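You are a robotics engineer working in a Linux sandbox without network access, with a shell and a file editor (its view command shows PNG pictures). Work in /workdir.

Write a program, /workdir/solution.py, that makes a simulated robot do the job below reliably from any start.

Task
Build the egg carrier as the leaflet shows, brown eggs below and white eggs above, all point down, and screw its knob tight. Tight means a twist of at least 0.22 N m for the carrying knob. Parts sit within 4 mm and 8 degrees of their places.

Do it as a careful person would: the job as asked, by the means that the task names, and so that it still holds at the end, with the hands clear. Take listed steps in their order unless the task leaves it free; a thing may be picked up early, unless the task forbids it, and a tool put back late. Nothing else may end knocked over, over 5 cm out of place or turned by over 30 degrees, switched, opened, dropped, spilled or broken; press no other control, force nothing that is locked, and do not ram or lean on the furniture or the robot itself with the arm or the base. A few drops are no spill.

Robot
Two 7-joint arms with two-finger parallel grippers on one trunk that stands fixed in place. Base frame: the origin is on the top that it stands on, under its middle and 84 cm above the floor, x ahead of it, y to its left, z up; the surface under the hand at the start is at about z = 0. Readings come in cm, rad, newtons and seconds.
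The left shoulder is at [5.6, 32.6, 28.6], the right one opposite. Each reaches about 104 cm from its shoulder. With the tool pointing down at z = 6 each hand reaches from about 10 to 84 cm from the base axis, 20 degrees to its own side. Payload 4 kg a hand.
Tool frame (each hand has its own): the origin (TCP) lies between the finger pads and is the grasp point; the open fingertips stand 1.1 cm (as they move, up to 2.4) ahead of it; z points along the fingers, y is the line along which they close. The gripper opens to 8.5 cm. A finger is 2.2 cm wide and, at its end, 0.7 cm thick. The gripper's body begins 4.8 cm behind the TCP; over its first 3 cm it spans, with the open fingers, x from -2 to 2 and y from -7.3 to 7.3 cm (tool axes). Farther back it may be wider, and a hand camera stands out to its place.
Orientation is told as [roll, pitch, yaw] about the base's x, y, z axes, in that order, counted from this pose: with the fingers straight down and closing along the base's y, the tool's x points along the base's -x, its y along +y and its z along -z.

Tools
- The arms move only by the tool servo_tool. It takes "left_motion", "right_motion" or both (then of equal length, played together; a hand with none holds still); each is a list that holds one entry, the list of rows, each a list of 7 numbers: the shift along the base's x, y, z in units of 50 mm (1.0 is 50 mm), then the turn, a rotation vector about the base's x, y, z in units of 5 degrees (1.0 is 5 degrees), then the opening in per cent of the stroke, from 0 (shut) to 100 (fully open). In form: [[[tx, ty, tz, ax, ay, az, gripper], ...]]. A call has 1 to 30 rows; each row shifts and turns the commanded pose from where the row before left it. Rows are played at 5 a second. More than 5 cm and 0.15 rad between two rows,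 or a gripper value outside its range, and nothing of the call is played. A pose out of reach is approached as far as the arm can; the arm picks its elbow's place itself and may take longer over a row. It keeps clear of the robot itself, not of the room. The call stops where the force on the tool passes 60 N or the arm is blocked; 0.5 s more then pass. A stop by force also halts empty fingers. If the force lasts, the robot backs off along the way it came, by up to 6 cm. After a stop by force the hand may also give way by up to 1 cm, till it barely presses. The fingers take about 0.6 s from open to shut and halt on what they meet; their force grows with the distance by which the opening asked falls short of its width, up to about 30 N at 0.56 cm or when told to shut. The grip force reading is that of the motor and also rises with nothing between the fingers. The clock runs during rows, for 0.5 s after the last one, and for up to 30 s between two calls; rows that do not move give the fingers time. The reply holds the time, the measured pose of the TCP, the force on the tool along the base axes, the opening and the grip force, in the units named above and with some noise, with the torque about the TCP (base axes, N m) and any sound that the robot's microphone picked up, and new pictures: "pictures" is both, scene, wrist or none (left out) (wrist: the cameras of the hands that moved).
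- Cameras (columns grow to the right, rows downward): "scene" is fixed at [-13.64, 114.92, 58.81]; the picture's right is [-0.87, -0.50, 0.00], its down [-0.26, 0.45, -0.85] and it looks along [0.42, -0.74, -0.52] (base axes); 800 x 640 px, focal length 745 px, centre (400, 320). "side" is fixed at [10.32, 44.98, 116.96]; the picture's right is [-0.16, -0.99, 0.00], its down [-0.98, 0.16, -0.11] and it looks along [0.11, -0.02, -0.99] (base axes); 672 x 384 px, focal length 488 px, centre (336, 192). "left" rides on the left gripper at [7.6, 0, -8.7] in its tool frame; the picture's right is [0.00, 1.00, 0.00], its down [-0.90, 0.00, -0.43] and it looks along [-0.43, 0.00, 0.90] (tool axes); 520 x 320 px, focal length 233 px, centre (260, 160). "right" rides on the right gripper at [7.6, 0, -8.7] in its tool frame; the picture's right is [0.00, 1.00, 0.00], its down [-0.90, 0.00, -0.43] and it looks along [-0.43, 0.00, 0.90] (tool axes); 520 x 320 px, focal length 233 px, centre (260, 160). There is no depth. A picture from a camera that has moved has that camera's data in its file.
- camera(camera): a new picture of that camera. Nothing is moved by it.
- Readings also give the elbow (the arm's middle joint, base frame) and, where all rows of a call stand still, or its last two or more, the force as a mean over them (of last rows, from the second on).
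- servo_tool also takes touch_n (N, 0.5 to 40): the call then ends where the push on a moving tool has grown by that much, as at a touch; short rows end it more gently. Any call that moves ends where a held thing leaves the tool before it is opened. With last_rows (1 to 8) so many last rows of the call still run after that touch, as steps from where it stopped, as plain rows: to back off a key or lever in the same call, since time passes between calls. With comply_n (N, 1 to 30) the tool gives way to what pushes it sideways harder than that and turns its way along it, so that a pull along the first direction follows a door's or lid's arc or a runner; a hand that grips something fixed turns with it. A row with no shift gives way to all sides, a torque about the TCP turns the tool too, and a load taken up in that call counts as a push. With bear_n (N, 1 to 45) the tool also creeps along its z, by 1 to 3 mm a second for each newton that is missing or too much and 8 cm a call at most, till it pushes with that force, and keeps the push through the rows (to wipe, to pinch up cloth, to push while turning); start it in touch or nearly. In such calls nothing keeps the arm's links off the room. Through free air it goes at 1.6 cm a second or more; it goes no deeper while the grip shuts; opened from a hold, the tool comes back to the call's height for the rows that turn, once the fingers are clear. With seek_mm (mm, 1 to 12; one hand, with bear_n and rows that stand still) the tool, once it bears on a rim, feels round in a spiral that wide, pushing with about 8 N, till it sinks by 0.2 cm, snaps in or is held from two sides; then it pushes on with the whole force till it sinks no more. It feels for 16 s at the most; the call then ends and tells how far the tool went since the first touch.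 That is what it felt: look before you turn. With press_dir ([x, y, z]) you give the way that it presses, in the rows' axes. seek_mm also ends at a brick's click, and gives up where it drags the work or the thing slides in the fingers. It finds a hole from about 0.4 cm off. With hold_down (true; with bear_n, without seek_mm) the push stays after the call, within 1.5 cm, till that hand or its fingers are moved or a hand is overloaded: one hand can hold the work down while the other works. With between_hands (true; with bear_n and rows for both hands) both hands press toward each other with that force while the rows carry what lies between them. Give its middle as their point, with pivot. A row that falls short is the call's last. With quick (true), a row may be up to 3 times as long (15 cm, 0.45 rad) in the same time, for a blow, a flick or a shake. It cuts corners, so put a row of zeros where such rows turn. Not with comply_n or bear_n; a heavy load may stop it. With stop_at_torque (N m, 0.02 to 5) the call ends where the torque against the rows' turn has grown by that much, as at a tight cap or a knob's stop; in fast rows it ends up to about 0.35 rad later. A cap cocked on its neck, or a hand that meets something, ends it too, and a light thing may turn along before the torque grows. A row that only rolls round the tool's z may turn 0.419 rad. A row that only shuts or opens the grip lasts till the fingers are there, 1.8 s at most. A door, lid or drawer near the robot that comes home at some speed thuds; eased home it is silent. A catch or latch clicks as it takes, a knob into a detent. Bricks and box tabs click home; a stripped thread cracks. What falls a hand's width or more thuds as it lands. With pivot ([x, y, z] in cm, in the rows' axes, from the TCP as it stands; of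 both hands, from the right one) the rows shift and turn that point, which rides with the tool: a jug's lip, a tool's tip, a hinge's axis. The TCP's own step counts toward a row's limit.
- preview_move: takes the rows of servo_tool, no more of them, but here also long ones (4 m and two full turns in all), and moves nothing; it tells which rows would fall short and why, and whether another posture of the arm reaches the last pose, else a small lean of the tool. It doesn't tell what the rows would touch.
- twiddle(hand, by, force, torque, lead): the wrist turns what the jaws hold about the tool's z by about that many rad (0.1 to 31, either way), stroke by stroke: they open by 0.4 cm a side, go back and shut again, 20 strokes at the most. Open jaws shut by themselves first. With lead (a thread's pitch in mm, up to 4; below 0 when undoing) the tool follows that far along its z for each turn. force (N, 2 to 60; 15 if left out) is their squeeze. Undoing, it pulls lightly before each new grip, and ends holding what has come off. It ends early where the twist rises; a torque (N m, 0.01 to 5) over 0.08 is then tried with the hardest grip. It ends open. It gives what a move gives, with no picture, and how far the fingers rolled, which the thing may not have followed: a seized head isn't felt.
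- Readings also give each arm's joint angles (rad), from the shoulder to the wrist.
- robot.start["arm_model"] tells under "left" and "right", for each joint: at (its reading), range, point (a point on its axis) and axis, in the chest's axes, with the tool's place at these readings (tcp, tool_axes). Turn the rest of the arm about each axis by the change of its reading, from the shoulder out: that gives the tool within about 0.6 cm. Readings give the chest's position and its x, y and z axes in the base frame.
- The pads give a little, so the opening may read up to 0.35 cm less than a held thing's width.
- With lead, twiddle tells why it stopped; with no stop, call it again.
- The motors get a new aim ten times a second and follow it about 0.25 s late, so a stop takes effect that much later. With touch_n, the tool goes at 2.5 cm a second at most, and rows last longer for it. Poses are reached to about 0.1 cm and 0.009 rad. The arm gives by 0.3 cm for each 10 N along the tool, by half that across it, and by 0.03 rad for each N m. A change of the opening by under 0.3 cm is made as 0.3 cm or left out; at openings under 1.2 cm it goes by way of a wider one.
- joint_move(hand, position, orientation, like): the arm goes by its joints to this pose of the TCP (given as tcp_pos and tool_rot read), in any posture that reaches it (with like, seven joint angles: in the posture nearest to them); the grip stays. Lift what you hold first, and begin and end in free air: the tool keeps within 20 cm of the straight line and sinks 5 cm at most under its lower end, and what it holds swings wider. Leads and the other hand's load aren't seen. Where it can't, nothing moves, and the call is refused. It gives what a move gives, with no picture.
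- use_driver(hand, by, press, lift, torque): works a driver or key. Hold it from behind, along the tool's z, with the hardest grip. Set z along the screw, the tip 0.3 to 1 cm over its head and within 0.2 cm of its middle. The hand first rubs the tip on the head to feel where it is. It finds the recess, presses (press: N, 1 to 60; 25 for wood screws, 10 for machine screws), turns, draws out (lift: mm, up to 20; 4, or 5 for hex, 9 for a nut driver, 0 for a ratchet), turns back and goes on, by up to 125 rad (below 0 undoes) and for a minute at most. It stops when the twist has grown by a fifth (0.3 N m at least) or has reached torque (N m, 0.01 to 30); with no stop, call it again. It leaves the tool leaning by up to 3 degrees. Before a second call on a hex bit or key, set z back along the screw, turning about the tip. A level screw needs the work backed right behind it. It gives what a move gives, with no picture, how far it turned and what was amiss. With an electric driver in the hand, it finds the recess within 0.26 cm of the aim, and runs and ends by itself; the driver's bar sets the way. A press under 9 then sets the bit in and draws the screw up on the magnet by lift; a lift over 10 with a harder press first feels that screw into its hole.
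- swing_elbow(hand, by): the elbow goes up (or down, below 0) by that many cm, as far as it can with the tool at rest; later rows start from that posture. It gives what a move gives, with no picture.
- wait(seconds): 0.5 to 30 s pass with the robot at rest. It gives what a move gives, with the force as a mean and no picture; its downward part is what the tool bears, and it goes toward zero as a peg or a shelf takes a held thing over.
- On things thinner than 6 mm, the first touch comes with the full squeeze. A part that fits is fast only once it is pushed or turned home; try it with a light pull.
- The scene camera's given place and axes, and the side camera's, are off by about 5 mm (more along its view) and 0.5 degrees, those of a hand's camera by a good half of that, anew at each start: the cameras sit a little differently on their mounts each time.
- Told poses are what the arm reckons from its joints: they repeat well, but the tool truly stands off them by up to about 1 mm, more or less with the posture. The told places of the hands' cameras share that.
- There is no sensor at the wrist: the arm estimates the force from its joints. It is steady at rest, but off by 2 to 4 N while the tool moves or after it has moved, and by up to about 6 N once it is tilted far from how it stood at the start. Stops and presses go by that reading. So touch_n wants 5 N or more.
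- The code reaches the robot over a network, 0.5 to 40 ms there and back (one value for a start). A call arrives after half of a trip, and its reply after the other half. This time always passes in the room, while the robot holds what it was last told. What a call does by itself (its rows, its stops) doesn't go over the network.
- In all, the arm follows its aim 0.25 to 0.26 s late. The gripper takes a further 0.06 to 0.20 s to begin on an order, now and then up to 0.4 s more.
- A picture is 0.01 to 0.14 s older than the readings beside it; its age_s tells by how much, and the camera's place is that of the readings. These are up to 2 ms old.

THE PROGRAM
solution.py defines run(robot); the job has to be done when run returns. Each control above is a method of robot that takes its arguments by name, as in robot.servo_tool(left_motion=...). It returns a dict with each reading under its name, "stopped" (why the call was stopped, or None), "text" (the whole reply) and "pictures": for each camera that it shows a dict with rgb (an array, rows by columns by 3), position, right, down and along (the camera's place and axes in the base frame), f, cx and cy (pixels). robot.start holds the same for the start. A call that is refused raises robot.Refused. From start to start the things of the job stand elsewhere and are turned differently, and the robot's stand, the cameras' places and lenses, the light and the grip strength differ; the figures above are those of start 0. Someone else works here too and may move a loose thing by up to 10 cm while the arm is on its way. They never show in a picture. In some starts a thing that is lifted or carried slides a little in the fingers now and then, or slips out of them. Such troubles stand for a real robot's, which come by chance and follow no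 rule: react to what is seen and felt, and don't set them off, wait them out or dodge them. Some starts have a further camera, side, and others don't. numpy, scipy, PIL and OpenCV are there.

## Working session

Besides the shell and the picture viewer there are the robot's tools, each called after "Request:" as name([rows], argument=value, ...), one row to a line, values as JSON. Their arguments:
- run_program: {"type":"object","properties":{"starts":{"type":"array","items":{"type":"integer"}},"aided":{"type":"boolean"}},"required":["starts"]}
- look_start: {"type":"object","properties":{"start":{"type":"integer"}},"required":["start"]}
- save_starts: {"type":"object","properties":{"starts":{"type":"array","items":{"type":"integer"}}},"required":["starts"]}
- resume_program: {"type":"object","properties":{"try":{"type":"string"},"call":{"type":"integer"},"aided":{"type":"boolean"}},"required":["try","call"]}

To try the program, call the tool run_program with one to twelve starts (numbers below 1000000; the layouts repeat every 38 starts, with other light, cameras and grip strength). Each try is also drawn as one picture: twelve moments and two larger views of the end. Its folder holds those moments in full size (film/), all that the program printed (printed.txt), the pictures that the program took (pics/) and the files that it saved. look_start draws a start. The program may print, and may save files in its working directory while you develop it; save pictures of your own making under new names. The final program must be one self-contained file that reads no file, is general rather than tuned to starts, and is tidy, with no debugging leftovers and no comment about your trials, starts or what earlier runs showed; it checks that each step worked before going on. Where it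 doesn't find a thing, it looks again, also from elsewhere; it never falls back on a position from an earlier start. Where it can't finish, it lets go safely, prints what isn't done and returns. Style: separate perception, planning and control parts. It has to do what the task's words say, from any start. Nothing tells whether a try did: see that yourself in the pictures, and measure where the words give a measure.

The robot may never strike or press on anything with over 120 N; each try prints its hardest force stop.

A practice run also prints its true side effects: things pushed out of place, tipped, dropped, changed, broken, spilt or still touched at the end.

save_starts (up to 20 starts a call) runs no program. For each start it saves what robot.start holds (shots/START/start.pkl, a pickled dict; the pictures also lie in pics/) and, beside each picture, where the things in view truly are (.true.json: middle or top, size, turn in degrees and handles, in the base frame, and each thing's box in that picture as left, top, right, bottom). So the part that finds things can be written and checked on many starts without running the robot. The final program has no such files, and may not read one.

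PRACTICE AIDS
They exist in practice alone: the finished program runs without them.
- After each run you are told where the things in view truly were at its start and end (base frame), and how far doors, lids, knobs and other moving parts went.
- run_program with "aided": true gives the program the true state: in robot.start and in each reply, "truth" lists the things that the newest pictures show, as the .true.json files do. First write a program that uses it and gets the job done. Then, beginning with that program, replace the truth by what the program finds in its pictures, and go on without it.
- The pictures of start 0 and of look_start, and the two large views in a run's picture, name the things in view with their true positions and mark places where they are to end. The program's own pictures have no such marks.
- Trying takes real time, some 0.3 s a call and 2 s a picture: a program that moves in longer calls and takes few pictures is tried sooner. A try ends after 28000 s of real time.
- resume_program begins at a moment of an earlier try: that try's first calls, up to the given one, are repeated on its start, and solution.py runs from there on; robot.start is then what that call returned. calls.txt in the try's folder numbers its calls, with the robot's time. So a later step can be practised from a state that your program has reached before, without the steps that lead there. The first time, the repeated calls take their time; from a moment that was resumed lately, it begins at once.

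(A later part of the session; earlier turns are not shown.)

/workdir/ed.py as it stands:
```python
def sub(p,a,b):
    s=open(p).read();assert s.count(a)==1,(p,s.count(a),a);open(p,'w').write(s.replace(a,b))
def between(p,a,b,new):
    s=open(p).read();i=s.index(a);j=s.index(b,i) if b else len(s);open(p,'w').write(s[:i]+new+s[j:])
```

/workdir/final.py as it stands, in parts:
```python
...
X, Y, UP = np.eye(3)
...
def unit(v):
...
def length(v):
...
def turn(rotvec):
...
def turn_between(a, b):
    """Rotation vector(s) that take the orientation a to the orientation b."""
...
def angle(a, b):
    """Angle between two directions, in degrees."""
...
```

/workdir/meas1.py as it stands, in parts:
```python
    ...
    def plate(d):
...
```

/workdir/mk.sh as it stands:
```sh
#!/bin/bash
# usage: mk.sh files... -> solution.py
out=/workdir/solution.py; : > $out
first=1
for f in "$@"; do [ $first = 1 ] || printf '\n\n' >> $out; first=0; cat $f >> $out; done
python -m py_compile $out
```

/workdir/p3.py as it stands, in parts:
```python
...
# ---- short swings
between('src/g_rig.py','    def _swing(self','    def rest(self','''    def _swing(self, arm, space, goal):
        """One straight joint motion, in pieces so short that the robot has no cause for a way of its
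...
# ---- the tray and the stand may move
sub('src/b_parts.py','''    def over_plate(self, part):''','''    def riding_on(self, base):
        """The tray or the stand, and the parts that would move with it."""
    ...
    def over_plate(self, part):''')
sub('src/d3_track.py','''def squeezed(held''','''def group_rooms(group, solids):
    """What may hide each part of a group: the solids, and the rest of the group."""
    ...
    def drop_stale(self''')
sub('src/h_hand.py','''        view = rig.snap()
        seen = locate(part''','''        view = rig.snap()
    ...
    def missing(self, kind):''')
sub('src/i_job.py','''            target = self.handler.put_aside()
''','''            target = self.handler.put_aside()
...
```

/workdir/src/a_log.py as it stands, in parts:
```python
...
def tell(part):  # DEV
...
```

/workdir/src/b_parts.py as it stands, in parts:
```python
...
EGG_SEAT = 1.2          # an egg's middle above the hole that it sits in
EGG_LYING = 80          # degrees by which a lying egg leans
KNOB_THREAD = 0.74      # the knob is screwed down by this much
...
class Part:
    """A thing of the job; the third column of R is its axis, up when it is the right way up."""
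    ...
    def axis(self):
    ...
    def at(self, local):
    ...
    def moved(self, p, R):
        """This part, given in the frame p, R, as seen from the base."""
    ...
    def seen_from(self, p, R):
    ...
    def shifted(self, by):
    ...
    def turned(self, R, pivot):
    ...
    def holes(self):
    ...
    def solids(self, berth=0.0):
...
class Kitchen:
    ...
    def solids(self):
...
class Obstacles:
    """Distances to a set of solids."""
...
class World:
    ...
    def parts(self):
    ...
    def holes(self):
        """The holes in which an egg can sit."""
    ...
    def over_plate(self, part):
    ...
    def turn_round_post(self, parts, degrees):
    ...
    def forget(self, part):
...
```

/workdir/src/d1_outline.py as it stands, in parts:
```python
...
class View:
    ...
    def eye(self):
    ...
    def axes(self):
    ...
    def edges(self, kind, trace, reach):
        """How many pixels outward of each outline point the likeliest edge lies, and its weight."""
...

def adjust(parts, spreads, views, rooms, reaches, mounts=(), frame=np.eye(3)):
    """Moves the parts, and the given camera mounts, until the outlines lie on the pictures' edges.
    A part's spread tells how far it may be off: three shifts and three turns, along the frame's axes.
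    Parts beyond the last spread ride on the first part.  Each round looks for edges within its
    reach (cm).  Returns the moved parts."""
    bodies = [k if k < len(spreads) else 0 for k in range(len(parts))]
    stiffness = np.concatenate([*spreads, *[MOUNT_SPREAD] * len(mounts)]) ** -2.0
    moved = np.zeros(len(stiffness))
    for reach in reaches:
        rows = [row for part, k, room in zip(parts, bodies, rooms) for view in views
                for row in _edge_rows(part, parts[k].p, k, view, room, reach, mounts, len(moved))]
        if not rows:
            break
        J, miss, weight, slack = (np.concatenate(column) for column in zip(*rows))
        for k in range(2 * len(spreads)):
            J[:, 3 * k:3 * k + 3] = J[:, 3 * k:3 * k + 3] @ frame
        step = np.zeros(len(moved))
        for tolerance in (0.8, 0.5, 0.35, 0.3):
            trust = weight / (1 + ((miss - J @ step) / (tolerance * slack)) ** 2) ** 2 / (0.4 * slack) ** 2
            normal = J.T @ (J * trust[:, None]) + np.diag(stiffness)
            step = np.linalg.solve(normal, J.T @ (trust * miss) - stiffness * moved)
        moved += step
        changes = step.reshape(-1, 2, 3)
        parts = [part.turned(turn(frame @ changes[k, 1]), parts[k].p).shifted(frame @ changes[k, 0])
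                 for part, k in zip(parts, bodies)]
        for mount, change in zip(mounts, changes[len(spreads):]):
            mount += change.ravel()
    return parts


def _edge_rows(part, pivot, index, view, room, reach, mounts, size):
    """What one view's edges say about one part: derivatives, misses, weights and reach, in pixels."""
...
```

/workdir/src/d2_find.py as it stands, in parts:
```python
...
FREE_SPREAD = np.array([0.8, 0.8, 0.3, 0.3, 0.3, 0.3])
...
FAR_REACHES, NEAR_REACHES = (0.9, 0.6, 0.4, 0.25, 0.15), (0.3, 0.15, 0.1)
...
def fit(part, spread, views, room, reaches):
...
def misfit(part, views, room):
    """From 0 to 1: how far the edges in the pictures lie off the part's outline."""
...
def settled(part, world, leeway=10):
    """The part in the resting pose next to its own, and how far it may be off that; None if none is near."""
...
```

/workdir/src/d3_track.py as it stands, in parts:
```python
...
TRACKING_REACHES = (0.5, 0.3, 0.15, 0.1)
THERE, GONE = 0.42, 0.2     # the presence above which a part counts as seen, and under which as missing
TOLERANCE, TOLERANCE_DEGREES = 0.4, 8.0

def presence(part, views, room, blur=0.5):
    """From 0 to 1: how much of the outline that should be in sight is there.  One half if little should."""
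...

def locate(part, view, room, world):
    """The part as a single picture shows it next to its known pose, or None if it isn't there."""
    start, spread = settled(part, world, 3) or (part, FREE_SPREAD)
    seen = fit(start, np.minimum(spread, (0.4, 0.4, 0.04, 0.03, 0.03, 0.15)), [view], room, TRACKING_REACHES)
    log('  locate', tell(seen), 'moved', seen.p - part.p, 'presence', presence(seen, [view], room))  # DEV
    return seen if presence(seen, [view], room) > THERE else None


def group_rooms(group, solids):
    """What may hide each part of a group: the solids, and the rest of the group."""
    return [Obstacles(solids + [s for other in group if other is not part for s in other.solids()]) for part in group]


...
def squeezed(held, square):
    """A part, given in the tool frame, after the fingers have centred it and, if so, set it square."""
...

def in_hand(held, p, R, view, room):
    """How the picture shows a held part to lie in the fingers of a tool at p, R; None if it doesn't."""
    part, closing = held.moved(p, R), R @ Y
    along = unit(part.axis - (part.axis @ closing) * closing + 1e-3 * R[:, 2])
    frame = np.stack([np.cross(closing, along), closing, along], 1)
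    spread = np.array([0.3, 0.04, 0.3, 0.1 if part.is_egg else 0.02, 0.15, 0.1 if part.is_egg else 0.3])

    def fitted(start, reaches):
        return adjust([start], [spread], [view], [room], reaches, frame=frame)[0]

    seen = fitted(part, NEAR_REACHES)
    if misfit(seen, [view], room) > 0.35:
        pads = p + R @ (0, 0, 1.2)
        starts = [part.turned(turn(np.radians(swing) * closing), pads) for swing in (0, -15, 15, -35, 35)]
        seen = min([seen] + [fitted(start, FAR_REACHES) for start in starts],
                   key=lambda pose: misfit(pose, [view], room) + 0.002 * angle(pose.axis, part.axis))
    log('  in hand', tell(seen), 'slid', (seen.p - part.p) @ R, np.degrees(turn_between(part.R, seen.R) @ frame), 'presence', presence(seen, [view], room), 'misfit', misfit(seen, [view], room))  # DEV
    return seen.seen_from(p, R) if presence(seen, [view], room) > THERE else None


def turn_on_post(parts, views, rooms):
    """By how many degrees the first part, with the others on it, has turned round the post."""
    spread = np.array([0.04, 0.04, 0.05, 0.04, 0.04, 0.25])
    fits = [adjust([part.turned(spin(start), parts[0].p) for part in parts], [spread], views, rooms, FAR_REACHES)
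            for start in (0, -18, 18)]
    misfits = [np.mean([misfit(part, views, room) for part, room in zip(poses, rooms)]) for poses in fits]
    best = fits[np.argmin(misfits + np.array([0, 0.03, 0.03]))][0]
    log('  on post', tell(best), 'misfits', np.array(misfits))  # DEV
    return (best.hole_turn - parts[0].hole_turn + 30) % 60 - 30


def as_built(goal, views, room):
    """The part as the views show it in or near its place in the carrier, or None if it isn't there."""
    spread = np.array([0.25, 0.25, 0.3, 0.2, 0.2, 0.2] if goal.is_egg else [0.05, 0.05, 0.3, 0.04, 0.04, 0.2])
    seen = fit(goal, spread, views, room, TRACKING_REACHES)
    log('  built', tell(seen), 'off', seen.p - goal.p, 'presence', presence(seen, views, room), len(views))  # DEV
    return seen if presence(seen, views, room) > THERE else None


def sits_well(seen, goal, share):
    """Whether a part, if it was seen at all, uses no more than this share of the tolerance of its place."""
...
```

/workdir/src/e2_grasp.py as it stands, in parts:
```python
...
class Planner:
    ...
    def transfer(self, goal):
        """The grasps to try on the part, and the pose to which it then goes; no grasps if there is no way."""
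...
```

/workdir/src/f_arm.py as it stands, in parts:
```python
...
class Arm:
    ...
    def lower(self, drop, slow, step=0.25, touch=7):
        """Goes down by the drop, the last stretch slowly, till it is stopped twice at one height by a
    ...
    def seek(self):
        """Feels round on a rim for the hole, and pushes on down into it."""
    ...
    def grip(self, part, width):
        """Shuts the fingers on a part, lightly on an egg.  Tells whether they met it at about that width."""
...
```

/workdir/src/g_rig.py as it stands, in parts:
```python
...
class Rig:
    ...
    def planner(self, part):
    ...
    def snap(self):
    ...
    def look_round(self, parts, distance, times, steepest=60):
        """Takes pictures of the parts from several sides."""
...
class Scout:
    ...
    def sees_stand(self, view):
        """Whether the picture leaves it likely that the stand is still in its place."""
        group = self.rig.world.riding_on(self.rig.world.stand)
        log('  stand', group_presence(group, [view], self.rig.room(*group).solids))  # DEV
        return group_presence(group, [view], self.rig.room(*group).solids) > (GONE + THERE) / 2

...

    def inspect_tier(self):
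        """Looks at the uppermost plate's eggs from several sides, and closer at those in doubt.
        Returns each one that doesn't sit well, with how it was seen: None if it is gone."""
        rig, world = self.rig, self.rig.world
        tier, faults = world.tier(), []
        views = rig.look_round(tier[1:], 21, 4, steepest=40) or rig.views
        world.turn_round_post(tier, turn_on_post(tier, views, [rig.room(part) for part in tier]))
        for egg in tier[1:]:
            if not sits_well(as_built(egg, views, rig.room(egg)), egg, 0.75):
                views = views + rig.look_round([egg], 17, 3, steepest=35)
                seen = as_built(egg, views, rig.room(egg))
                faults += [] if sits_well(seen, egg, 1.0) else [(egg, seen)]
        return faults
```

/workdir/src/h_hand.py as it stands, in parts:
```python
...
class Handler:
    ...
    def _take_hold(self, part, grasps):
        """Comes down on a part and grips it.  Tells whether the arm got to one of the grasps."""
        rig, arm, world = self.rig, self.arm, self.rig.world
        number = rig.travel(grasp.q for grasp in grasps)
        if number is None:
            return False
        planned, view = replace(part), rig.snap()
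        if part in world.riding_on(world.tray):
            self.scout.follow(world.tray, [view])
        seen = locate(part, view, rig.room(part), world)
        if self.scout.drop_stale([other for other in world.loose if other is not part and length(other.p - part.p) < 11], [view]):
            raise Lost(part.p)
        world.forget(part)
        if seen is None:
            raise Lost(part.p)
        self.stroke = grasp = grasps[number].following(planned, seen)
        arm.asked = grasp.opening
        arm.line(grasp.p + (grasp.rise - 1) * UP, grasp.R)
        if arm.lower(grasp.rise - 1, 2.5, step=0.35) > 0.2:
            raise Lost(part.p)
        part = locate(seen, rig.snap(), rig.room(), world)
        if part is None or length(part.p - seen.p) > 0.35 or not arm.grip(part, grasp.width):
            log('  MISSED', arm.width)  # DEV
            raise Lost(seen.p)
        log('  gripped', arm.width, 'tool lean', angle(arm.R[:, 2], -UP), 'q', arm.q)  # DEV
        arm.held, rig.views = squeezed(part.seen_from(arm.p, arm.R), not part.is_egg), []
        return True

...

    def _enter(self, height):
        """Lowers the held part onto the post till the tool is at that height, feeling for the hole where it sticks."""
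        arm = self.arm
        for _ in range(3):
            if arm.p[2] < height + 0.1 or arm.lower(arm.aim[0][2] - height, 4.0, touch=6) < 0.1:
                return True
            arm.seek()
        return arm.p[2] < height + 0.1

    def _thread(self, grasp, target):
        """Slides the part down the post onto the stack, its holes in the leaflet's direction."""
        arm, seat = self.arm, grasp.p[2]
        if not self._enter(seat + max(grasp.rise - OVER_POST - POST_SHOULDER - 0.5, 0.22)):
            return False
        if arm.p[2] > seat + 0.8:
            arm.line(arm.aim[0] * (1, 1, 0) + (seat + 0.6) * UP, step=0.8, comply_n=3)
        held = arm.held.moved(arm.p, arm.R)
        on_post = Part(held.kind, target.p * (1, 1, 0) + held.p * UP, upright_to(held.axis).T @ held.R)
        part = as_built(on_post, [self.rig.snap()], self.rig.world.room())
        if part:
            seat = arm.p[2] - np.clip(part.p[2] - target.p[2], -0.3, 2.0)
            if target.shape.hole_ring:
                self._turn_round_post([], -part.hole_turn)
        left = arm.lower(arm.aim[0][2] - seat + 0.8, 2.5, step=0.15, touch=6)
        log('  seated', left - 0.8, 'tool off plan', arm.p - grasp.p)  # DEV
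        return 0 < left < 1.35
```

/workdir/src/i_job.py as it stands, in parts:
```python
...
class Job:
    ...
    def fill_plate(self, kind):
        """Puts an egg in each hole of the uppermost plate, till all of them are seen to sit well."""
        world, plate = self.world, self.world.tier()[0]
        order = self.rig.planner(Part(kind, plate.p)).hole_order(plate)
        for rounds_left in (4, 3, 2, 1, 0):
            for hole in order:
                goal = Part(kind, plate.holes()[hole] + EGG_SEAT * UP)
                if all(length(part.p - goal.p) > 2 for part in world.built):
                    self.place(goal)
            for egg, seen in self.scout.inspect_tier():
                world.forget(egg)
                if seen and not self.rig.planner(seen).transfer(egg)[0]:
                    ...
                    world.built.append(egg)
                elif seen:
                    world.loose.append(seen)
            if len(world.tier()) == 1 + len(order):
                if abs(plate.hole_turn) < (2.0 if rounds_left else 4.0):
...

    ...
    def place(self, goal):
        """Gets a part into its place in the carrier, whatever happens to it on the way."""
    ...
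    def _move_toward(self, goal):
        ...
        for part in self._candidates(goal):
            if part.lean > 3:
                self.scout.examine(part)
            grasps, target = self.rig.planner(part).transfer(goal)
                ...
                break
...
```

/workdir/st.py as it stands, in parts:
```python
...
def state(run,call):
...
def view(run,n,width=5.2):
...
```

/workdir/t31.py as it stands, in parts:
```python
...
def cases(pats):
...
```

```bash
cd /workdir && cat t29.py | head -30; grep -h "  stand " runs/023*/log.txt | awk '{print $NF}' | sort -n | head -12 | tr '\n' ' '; echo; grep -h "  stand " runs/022*/log.txt | head -8; cat > p4.py <<'E'
from ed import *
f='src/d1_outline.py'
sub(f,'''def adjust(parts, spreads, views, rooms, reaches, mounts=(), frame=np.eye(3)):
    """Moves the parts, and the given camera mounts, until the outlines lie on the pictures' edges.
    A part's spread tells how far it may be off: three shifts and three turns, along the frame's axes.
    Parts beyond the last spread ride on the first part.  Each round looks for edges within its
    reach (cm).  Returns the moved parts."""''','''def adjust(parts, spreads, views, rooms, reaches, mounts=(), frame=np.eye(3), pivot=0.0):
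    """Moves the parts, and the given camera mounts, until the outlines lie on the pictures' edges.
    A part's spread tells how far it may be off: three shifts and three turns, along the frame's axes
    and about a pivot so far up its own axis.  Parts beyond the last spread ride on the first part.
    Each round looks for edges within its reach (cm).  Returns the moved parts."""''')
sub(f,'''        rows = [row for part, k, room in zip(parts, bodies, rooms) for view in views
                for row in _edge_rows(part, parts[k].p, k,''','''        pivots = [part.at(pivot * UP) for part in parts]
        rows = [row for part, k, room in zip(parts, bodies, rooms) for view in views
                for row in _edge_rows(part, pivots[k], k,''')
sub(f,'''changes[k, 1]), parts[k].p).shifted''','''changes[k, 1]), pivots[k]).shifted''')
f='src/b_parts.py'
sub(f,'''EGG_LYING = 80 ''','''EGG_SWIVEL = -0.45      # and the point of its axis about which it can swivel there
EGG_LYING = 80 ''')
f='src/d3_track.py'
between(f,'def locate(','def group_rooms','''def alike(part, other, shift=0.55, degrees=12):
    """Whether two poses differ by no more than a single picture may err."""
    return length(part.p - other.p) < shift and angle(part.axis, other.axis) < degrees


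def blended(known, seen):
    """The known pose, moved a little toward one from a single picture, which errs more."""
    return known.shifted(0.3 * (seen.p - known.p))


def locate(part, view, room, world):
    """The part, with what a single picture adds to its known pose; None if it isn't there."""
    start, spread = settled(part, world, 3) or (part, FREE_SPREAD)
    seen = fit(start, np.minimum(spread, (0.4, 0.4, 0.04, 0.03, 0.03, 0.15)), [view], room, TRACKING_REACHES)
    log('  locate', tell(seen), 'moved', seen.p - part.p, 'presence', presence(seen, [view], room))  # DEV
    if presence(seen, [view], room) <= THERE:
        return None
    return blended(part, seen) if alike(part, seen) else seen


''')
between(f,'def in_hand(','def turn_on_post','''def in_hand(held, p, R, view, room):
    """How the picture shows a held part to lie in the fingers of a tool at p, R; None if it doesn't.
    An egg or a spacer shows its lean and its distance poorly, so only a clear change counts for them."""
    part, closing = held.moved(p, R), R @ Y
    along = unit(part.axis - (part.axis @ closing) * closing + 1e-3 * R[:, 2])
    frame = np.stack([np.cross(closing, along), closing, along], 1)
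    vague = part.is_egg or part.is_spacer
    free = np.array([0.3, 0.06, 0.3, 0.1 if part.is_egg else 0.02, 0.15, 0.3])

    def fitted(start, spread, reaches):
        pose = adjust([start], [spread], [view], [room], reaches, frame=frame)[0]
        cost = misfit(pose, [view], room)
        if vague and spread is free:
            cost += 0.35 if alike(part, pose, 0.65, 12 if part.is_egg else 17) else 0.12
        return cost + 0.002 * angle(pose.axis, part.axis), pose

    fits = [fitted(part, free * (1, 1, 1, 0.01, 0.01, 0.01) if vague else free, NEAR_REACHES)]
    if fits[0][0] > 0.35:
        pads = p + R @ (0, 0, 1.2)
        starts = [part.turned(turn(np.radians(swing) * closing), pads) for swing in (0, -15, 15, -35, 35)]
        starts += [part.shifted(-slide * UP) for slide in (0.6, 1.2)]
        fits += [fitted(start, free, FAR_REACHES) for start in starts]
    seen = min(fits, key=lambda pair: pair[0])[1]
    log('  in hand', tell(seen), 'slid', (seen.p - part.p) @ R, np.degrees(turn_between(part.R, seen.R) @ frame), 'presence', presence(seen, [view], room), 'misfit', misfit(seen, [view], room), 'kept' if seen is fits[0][1] else 'FREE')  # DEV
    if presence(seen, [view], room) <= THERE:
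        return None
    return (blended(part, seen) if vague and seen is fits[0][1] else seen).seen_from(p, R)


''')
sub(f,'''def as_built(''','''def in_holes(tier, views, rooms):
    """The eggs of a full plate as the views show them, each swivelled in its hole; None where none sits."""
    seats = adjust(tier, [np.array([0.2, 0.2, 0.1, 0.04, 0.04, 0.25])], views, rooms, TRACKING_REACHES)
    eggs, swivel = [], np.array([0.008, 0.008, 0.2, 0.2, 0.2, 1e-3])
    for goal, seat, room in list(zip(tier, seats, rooms))[1:]:
        egg, = adjust([Part(seat.kind, seat.p)], [swivel], views, [room], NEAR_REACHES + (0.1,), pivot=EGG_SWIVEL)
        log('  in hole', tell(egg), 'off', egg.p - goal.p, 'presence', presence(egg, views, room), len(views))  # DEV
        eggs.append(egg if presence(egg, views, room) > THERE else None)
    return eggs


def as_built(''')
f='src/g_rig.py'
between(f,'    def inspect_tier(',None,'''    def inspect_tier(self):
        """Looks at the uppermost plate's eggs from several sides, and closer at those in doubt.
        Returns each one that doesn't sit well, with how it was seen: None if it is gone."""
        rig, world = self.rig, self.rig.world
        tier = world.tier()
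        views = rig.look_round(tier[1:], 21, 4, steepest=40) or rig.views
        world.turn_round_post(tier, turn_on_post(tier, views, [rig.room(part) for part in tier]))

        def faults(share):
            eggs = in_holes(tier, views, [rig.room(part) for part in tier])
            return [(egg, seen) for egg, seen in zip(tier[1:], eggs) if not sits_well(seen, egg, share)]

        doubtful = faults(0.9)
        for egg, _ in doubtful:
            views = views + rig.look_round([egg], 17, 3, steepest=35)
        return doubtful and faults(1.05)
''')
f='src/h_hand.py'
sub(f,'''        part = locate(seen, rig.snap(), rig.room(), world)
        if part is None or length(part.p - seen.p) > 0.35 or not arm.grip(part, grasp.width):
''','''        still = locate(seen, rig.snap(), rig.room(), world)
        if still is None or not alike(still, seen) or not arm.grip(seen, grasp.width):
''')
sub(f,'squeezed(part.seen_from(arm.p, arm.R), not part.is_egg)','squeezed(seen.seen_from(arm.p, arm.R), not part.is_egg)')
between(f,'    def _enter(','    def _thread','''    def _enter(self, height):
        """Lowers the held part onto the post till the tool is at that height, feeling for the hole where
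        it sticks.  A tool that has strayed far in that has the part beside the post."""
        arm, start = self.arm, self.arm.p
        for _ in range(3):
            if arm.p[2] < height + 0.1 or arm.lower(arm.aim[0][2] - height, 4.0, touch=6) < 0.1:
                return True
            arm.seek()
            if length((arm.p - start)[:2]) > 0.75:
                log('  STRAYED', arm.p - start)  # DEV
                return False
        return arm.p[2] < height + 0.1

''')
f='src/i_job.py'
between(f,'        for rounds_left in (4','            if len(world.tier())','''        for rounds_left in (3, 2, 1, 0):
            for hole in order:
                goal = Part(kind, plate.holes()[hole] + EGG_SEAT * UP)
                if all(length(part.p - goal.p) > 2 for part in world.built):
                    self.place(goal)
            for egg, seen in self.scout.inspect_tier():
                log('  FAULT', egg.p, seen and tell(seen))  # DEV
                world.forget(egg)
                if seen and rounds_left and self.rig.planner(seen).transfer(egg)[0]:
                    world.loose.append(seen)
                elif seen:
                    print(f"A {kind} seems to sit askew, and can't be set right.")
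                    world.built.append(egg)
''')
sub(f,'''            if part.lean > 3:
''','''            if part.lean > 3 and not self.world.over_plate(part):
''')
E
python p4.py && ./mk.sh src/*.py && cat > t39.py <<'E'
from st import *
log=lambda *a:None
rng=np.random.default_rng(0);O=[]
for d in sorted(x for p in sys.argv[1:] for x in glob.glob(f'runs/{p}*')):
    run=d[5:];S=[json.loads(l) for l in open(d+'/snaps.txt')]
    for i,s in enumerate(S):
        if not s['held'] or S[i-1]['held']: continue
        kind=s['held'][0];g,h=S[i-1],S[i-2]
        if 'egg' in kind and rng.random()<.7: continue
        try: w,ch,q,fx,m=state(run,h['call'])
        except IndexError: continue
        held=Part(kind,np.array(s['held'][1]),np.array(s['held'][2]));gp,gR=np.array(g['p']),np.array(g['R']);at=held.moved(gp,gR)
        c=[p for p in w.loose if p.kind==kind and length(p.p-at.p)<.6]
        if not c: continue
        if not held.is_egg: held=squeezed(Part(kind,c[0].p+.3*(at.p-c[0].p),at.R).seen_from(gp,gR),True)
        p,R=np.array(s['p']),np.array(s['R']);v=view(run,s['n']);room=Obstacles(w.solids([c[0]]))
        true=held.moved(p,R);closing=R@Y;pads=p+R@(0,0,1.2)
        for name,part in (('still',true),('slid.5',true.shifted(.5*UP)),('slid1',true.shifted(UP)),('turn10',true.turned(turn(np.radians(10*rng.choice([-1,1]))*closing),pads)),('turn25',true.turned(turn(np.radians(25*rng.choice([-1,1]))*closing),pads))):
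            r=in_hand(part.seen_from(p,R),p,R,v,room);r=r and r.moved(p,R)
            O.append((kind,name,r is None,*((length((r.p-true.p)[:2]),abs(r.p[2]-true.p[2]),angle(r.axis,true.axis)) if r else (0,0,0))))
for k in ('short','long','plate','lid','knob','egg'):
    for c in ('still','slid.5','slid1','turn10','turn25'):
        A=np.array([o[2:] for o in O if k in o[0] and o[1]==c],float);B=A[A[:,0]==0]
        print(k.ljust(5),c.ljust(6),len(A),'none',int(A[:,0].sum()),*[f'{n} {np.percentile(B[:,j],(50,90,100))}' for j,n in ((1,'xy'),(2,'z'),(3,'ang'))])
E
python t39.py 021 023
```

```text
from st import *
import sv,time
rng=np.random.default_rng(0)
for run in sys.argv[1:]:
    out=[]
    for s in map(json.loads,open(f'runs/{run}/snaps.txt')):
        if not s['held']: continue
        w,ch,q,fx,m=state(run,s['call']);held=Part(s['held'][0],np.array(s['held'][1]),np.array(s['held'][2])).moved(np.array(s['p']),np.array(s['R']))
        if length((held.p-w.stand.p)[:2])>7 or (not held.is_egg and held.p[2]-held.drop()<w.post_top): continue
        v=view(run,s['n']-1+0 if False else s['n'])
        g=w.riding_on(w.stand);sol=[x for x in w.kitchen.solids()]+w.tray.solids()+held.solids()
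        a=rng.uniform(0,6.28,4)
        out.append((held.kind,round(group_presence(g,[v],sol),2),[round(group_presence([p.shifted(d*np.array([np.cos(t),np.sin(t),0])) for p in g],[v],sol),2) for d,t in zip((1,3,6,9),a)]))
    print(run)
    for o in out: print('  ',o[0],float(o[1]),[float(x) for x in o[2]])
0.27 0.29 0.29 0.33 0.37 0.38 0.42 0.43 0.43 0.43 0.43 0.44 
[61 p10 t105 c29]     stand [27.04 51.39  2.  ] lean 0.1 0.83
[74 p13 t147 c32]   stand 0.68
[102 p18 t191 c35]   stand 0.77
[128 p23 t232 c38]   stand 0.81
[148 p27 t260 c40]   stand 0.09
[151 p28 t262 c40]   stand 0.08
[211 p38 t362 c46]   stand 0.51
[214 p39 t366 c46]   stand 0.63
short still  25 none 0 xy [0.04 0.07 0.11] z [0.02 0.04 0.05] ang [0. 0. 0.]
short slid.5 25 none 2 xy [0.11 0.32 0.39] z [0.15 0.41 0.53] ang [ 6.82 13.85 16.86]
short slid1  25 none 0 xy [0.1  0.24 0.33] z [0.12 0.26 1.78] ang [ 6.91  9.53 16.49]
short turn10 25 none 1 xy [0.2  0.25 0.35] z [0.05 0.12 0.15] ang [10. 10. 10.]
short turn25 25 none 1 xy [0.22 0.55 0.63] z [0.07 0.15 0.52] ang [ 4.2  23.54 25.  ]
long  still  42 none 0 xy [0.03 0.07 0.16] z [0.02 0.04 0.08] ang [0. 0. 0.]
long  slid.5 42 none 0 xy [0.11 0.44 0.61] z [0.27 0.41 0.53] ang [ 0.95 18.6  27.95]
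long  slid1  42 none 0 xy [0.1  0.23 0.61] z [0.12 0.26 1.02] ang [ 1.    4.43 10.48]
long  turn10 42 none 1 xy [0.16 0.3  0.61] z [0.05 0.35 1.08] ang [10.  10.  19.1]
long  turn25 42 none 0 xy [0.08 0.36 0.81] z [0.06 0.21 0.65] ang [ 2.54 24.57 25.  ]
plate still  44 none 0 xy [0.08 0.14 0.25] z [0.03 0.07 0.12] ang [0.26 0.59 1.02]
plate slid.5 44 none 0 xy [0.08 0.14 0.25] z [0.03 0.08 0.12] ang [0.25 0.63 1.13]
plate slid1  44 none 0 xy [0.08 0.14 0.25] z [0.04 0.08 0.12] ang [0.26 0.64 1.02]
plate turn10 44 none 0 xy [0.08 0.14 0.25] z [0.03 0.07 0.12] ang [0.25 0.57 0.7 ]
plate turn25 44 none 0 xy [0.08 0.13 0.25] z [0.03 0.07 0.12] ang [0.25 0.63 0.77]
lid   still  20 none 0 xy [0.06 0.14 0.23] z [0.04 0.09 0.23] ang [0.48 0.88 2.68]
lid   slid.5 20 none 0 xy [0.06 0.14 0.21] z [0.04 0.08 0.22] ang [0.48 0.84 2.64]
lid   slid1  20 none 0 xy [0.06 0.13 0.21] z [0.05 0.11 0.23] ang [0.51 0.9  2.67]
lid   turn10 20 none 0 xy [0.06 0.14 0.2 ] z [0.03 0.09 0.23] ang [0.49 0.76 2.71]
lid   turn25 20 none 0 xy [0.06 0.14 0.23] z [0.04 0.09 0.23] ang [0.47 0.84 2.77]
knob  still  20 none 1 xy [0.1  0.19 0.21] z [0.08 0.12 0.18] ang [0.54 1.31 1.96]
knob  slid.5 20 none 0 xy [0.1  0.17 0.32] z [0.09 0.25 0.72] ang [ 0.56  1.45 11.4 ]
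knob  slid1  20 none 1 xy [0.09 0.18 0.25] z [0.1  0.45 1.18] ang [0.48 1.25 4.34]
knob  turn10 20 none 1 xy [0.09 0.23 0.34] z [0.09 0.14 0.18] ang [0.52 2.64 6.96]
knob  turn25 20 none 0 xy [0.09 0.19 0.67] z [0.08 0.14 0.37] ang [ 0.62  2.92 18.75]
egg   still  96 none 0 xy [0.03 0.07 0.12] z [0.02 0.04 0.08] ang [0. 0. 0.]
egg   slid.5 96 none 0 xy [0.05 0.23 0.6 ] z [0.34 0.4  0.69] ang [ 0.    6.81 48.77]
egg   slid1  96 none 0 xy [0.1  0.21 0.32] z [0.08 0.21 0.74] ang [1.89 4.29 6.16]
egg   turn10 96 none 0 xy [0.06 0.13 0.24] z [0.04 0.12 0.23] ang [10. 10. 10.]
egg   turn25 96 none 0 xy [0.13 0.28 0.34] z [0.08 0.19 0.37] ang [ 3.61 25.   25.  ]
```

```bash
cd /workdir && cat > p5.py <<'E'
from ed import *
f='src/d3_track.py'
between(f,'    vague = part.is_egg','def turn_on_post','''    vague = part.is_egg or part.is_spacer
    turning = np.array([0.3, 0.06, 0.3, 0.1 if part.is_egg else 0.02, 0.15, 0.3])
    sliding = turning * (1, 1, 1, 0.01, 0.01, 0.01) if vague else turning

    def fitted(start, spread, reaches=FAR_REACHES):
        return adjust([start], [spread], [view], [room], reaches, frame=frame)[0]

    def cost(pose):
        return misfit(pose, [view], room) + 0.002 * angle(pose.axis, part.axis)

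    seen = kept = fitted(part, sliding, NEAR_REACHES)
    if cost(kept) > 0.35:
        pads = p + R @ (0, 0, 1.2)
        slides = [fitted(part.shifted(-by * UP), sliding) for by in (0.6, 1.2)]
        swings = [fitted(part.turned(turn(by * closing), pads), turning) for by in (0, -0.25, 0.25, -0.6, 0.6)]
        seen = min([kept] + slides + swings, key=cost)
    log('  in hand', tell(seen), 'slid', (seen.p - part.p) @ R, np.degrees(turn_between(part.R, seen.R) @ frame), 'presence', presence(seen, [view], room), 'misfit', cost(seen), cost(kept))  # DEV
    if presence(seen, [view], room) < LIKELY:
        return None
    if vague and cost(kept) - cost(seen) < (0.32 if alike(part, seen, 0.65, 17 if part.is_spacer else 12) else 0.12):
        seen = blended(part, kept)
    else: log('  taken as seen')  # DEV
    return seen.seen_from(p, R)


''')
sub(f,'''THERE, GONE = 0.42, 0.2     # the presence above which a part counts as seen, and under which as missing
''','''THERE, LIKELY, GONE = 0.42, 0.3, 0.2    # presences: a part is seen, may well be there, or is missing
''')
sub('src/g_rig.py','> (GONE + THERE) / 2','> LIKELY')
E
python p5.py && ./mk.sh src/*.py && (python t39.py 021 023 | grep -v -E '^(plate|lid)' &  python t29.py 023_start155 023_start171 023_start189 023_start160 | grep -v egg; wait)
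```

```text
023_start155
   short spacer 0.67 [0.18, 0.05, 0.13, 0.15]
   short spacer 0.8 [0.18, 0.63, 0.08, 0.05]
   short spacer 0.37 [0.4, 0.39, 0.12, 0.15]
   short spacer 0.44 [0.17, 0.18, 0.15, 0.07]
   plate 0.29 [0.21, 0.16, 0.1, 0.37]
   plate 0.43 [0.09, 0.06, 0.05, 0.21]
   long spacer 0.64 [0.39, 0.1, 0.22, 0.12]
   plate 0.55 [0.15, 0.11, 0.17, 0.06]
   long spacer 0.78 [0.29, 0.09, 0.1, 0.1]
   lid 0.25 [0.17, 0.5, 0.07, 0.08]
   lid 0.27 [0.18, 0.07, 0.13, 0.07]
   lid 0.74 [0.16, 0.07, 0.15, 0.33]
   knob 0.72 [0.12, 0.08, 0.08, 0.07]
023_start171
   short spacer 0.78 [0.51, 0.09, 0.09, 0.11]
   plate 0.6 [0.22, 0.07, 0.09, 0.08]
   long spacer 0.77 [0.27, 0.06, 0.06, 0.18]
   plate 0.5 [0.5, 0.5, 0.5, 0.17]
   long spacer 0.78 [0.15, 0.09, 0.1, 0.2]
   lid 0.65 [0.18, 0.1, 0.1, 0.07]
   knob 0.78 [0.13, 0.1, 0.05, 0.05]
023_start189
   short spacer 0.7 [0.33, 0.19, 0.13, 0.35]
   short spacer 0.77 [0.23, 0.15, 0.17, 0.14]
   plate 0.69 [0.18, 0.12, 0.05, 0.08]
   long spacer 0.68 [0.23, 0.08, 0.05, 0.1]
   plate 0.51 [0.18, 0.08, 0.09, 0.07]
   long spacer 0.82 [0.21, 0.08, 0.16, 0.06]
   lid 0.5 [0.5, 0.08, 0.05, 0.08]
   knob 0.7 [0.16, 0.08, 0.07, 0.07]
023_start160
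   short spacer 0.77 [0.34, 0.07, 0.14, 0.23]
   short spacer 0.76 [0.62, 0.08, 0.14, 0.19]
   short spacer 0.73 [0.33, 0.22, 0.28, 0.26]
   plate 0.67 [0.13, 0.06, 0.1, 0.12]
   long spacer 0.75 [0.21, 0.2, 0.1, 0.09]
   long spacer 0.78 [0.47, 0.13, 0.1, 0.09]
   plate 0.5 [0.19, 0.06, 0.07, 0.07]
   long spacer 0.53 [0.17, 0.12, 0.11, 0.08]
   lid 0.52 [0.23, 0.09, 0.1, 0.07]
   knob 0.71 [0.14, 0.09, 0.08, 0.05]
short still  25 none 0 xy [0.04 0.07 0.11] z [0.02 0.04 0.05] ang [0. 0. 0.]
short slid.5 25 none 0 xy [0.16 0.32 0.48] z [0.1  0.41 0.47] ang [ 0.    8.45 13.33]
short slid1  25 none 0 xy [0.13 0.22 0.31] z [0.06 0.23 1.78] ang [ 0.    0.   10.26]
short turn10 25 none 0 xy [0.19 0.25 0.28] z [0.05 0.1  0.12] ang [10. 10. 10.]
short turn25 25 none 0 xy [0.29 0.55 0.63] z [0.07 0.15 0.26] ang [ 8.67 25.   25.  ]
long  still  42 none 0 xy [0.03 0.07 0.16] z [0.02 0.04 0.08] ang [0. 0. 0.]
long  slid.5 42 none 0 xy [0.04 0.23 0.61] z [0.25 0.48 0.53] ang [ 0.    4.43 19.97]
long  slid1  42 none 0 xy [0.1  0.23 0.52] z [0.1  0.24 1.02] ang [0.   0.   0.01]
long  turn10 42 none 0 xy [0.15 0.28 0.62] z [0.05 0.14 0.34] ang [10.   10.   15.07]
long  turn25 42 none 0 xy [0.11 0.36 0.8 ] z [0.05 0.17 0.36] ang [ 2.61 25.   25.  ]
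knob  still  20 none 0 xy [0.09 0.19 0.21] z [0.07 0.12 0.18] ang [0.54 1.64 1.96]
knob  slid.5 20 none 0 xy [0.1  0.17 0.32] z [0.09 0.25 0.87] ang [0.56 1.45 8.33]
knob  slid1  20 none 0 xy [0.11 0.17 0.19] z [0.1  0.43 1.26] ang [0.51 1.48 7.92]
knob  turn10 20 none 0 xy [0.1  0.22 0.34] z [0.08 0.13 0.17] ang [0.54 2.43 6.96]
knob  turn25 20 none 0 xy [0.08 0.19 0.67] z [0.08 0.16 0.38] ang [ 0.57  3.14 18.75]
egg   still  96 none 0 xy [0.03 0.07 0.12] z [0.02 0.04 0.08] ang [0. 0. 0.]
egg   slid.5 96 none 0 xy [0.04 0.16 0.38] z [0.34 0.43 0.51] ang [0.   2.69 5.94]
egg   slid1  96 none 0 xy [0.09 0.23 0.4 ] z [0.06 0.2  0.74] ang [0.   3.57 6.63]
egg   turn10 96 none 0 xy [0.05 0.11 0.24] z [0.03 0.09 0.23] ang [10. 10. 10.]
egg   turn25 96 none 0 xy [0.12 0.27 0.48] z [0.08 0.18 0.38] ang [ 3.49 25.   41.58]
```

```bash
cd /workdir && python - <<'E'
from ed import *
sub('src/d3_track.py','17 if part.is_spacer else 12','17 if part.is_spacer else 7')
E
./mk.sh src/*.py && cat > t40.py <<'E'
from t31 import *
import t31,st,sv,dev
dev.log=lambda *a:None
in_holes.__globals__['log']=lambda *a:None
rows=[]
for run,w,views,tr in cases(sys.argv[1:]):
    tier=w.tier();w.turn_round_post(tier,turn_on_post(tier,views,[w.room(p) for p in tier]))
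    eggs=in_holes(tier,views,[w.room(p) for p in tier])
    for e,g,t in zip(eggs,tier[1:],tr):
        if e is None: print('none',run,g.p);continue
        if t>=0: rows.append((t,e.lean,length(e.p-g.p),g.kind[0]=='w'))
A=np.array(rows)
for wh in (0,1):
    B=A[A[:,3]==wh];e=B[:,1]-B[:,0];print(len(B),e.mean(),e.std(),e.min(),e.max(),np.percentile(B[:,2],[50,90,100]))
print(A[(A[:,0]>=6)|(A[:,1]>=6.5)|(A[:,2]>.3)])
E
python t40.py 021 023
```

```text
132 -0.0024222654396406783 1.6576817945107283 -4.023628321877696 6.86025196569898 [0.1  0.21 0.32]
120 -0.11888370604734023 1.2673540261697773 -2.6259040859701406 3.974642516288786 [0.09 0.14 0.22]
[[0.   6.86 0.04 0.  ]
 [6.   3.35 0.11 0.  ]
 [7.   6.44 0.19 0.  ]
 [7.   2.98 0.1  0.  ]
 [2.   3.17 0.32 0.  ]
 [7.   6.61 0.29 0.  ]
 [7.   9.55 0.16 0.  ]
 [9.   7.85 0.1  0.  ]
 [5.   7.37 0.1  0.  ]
 [3.   8.1  0.04 0.  ]
 [6.   4.04 0.07 0.  ]
 [6.   5.6  0.03 1.  ]
 [5.   6.88 0.08 1.  ]
 [5.   6.86 0.05 1.  ]
 [7.   6.07 0.15 1.  ]
 [7.   4.52 0.12 0.  ]
 [6.   3.75 0.29 0.  ]
 [6.   2.63 0.19 0.  ]
 [5.   6.77 0.11 1.  ]]
```

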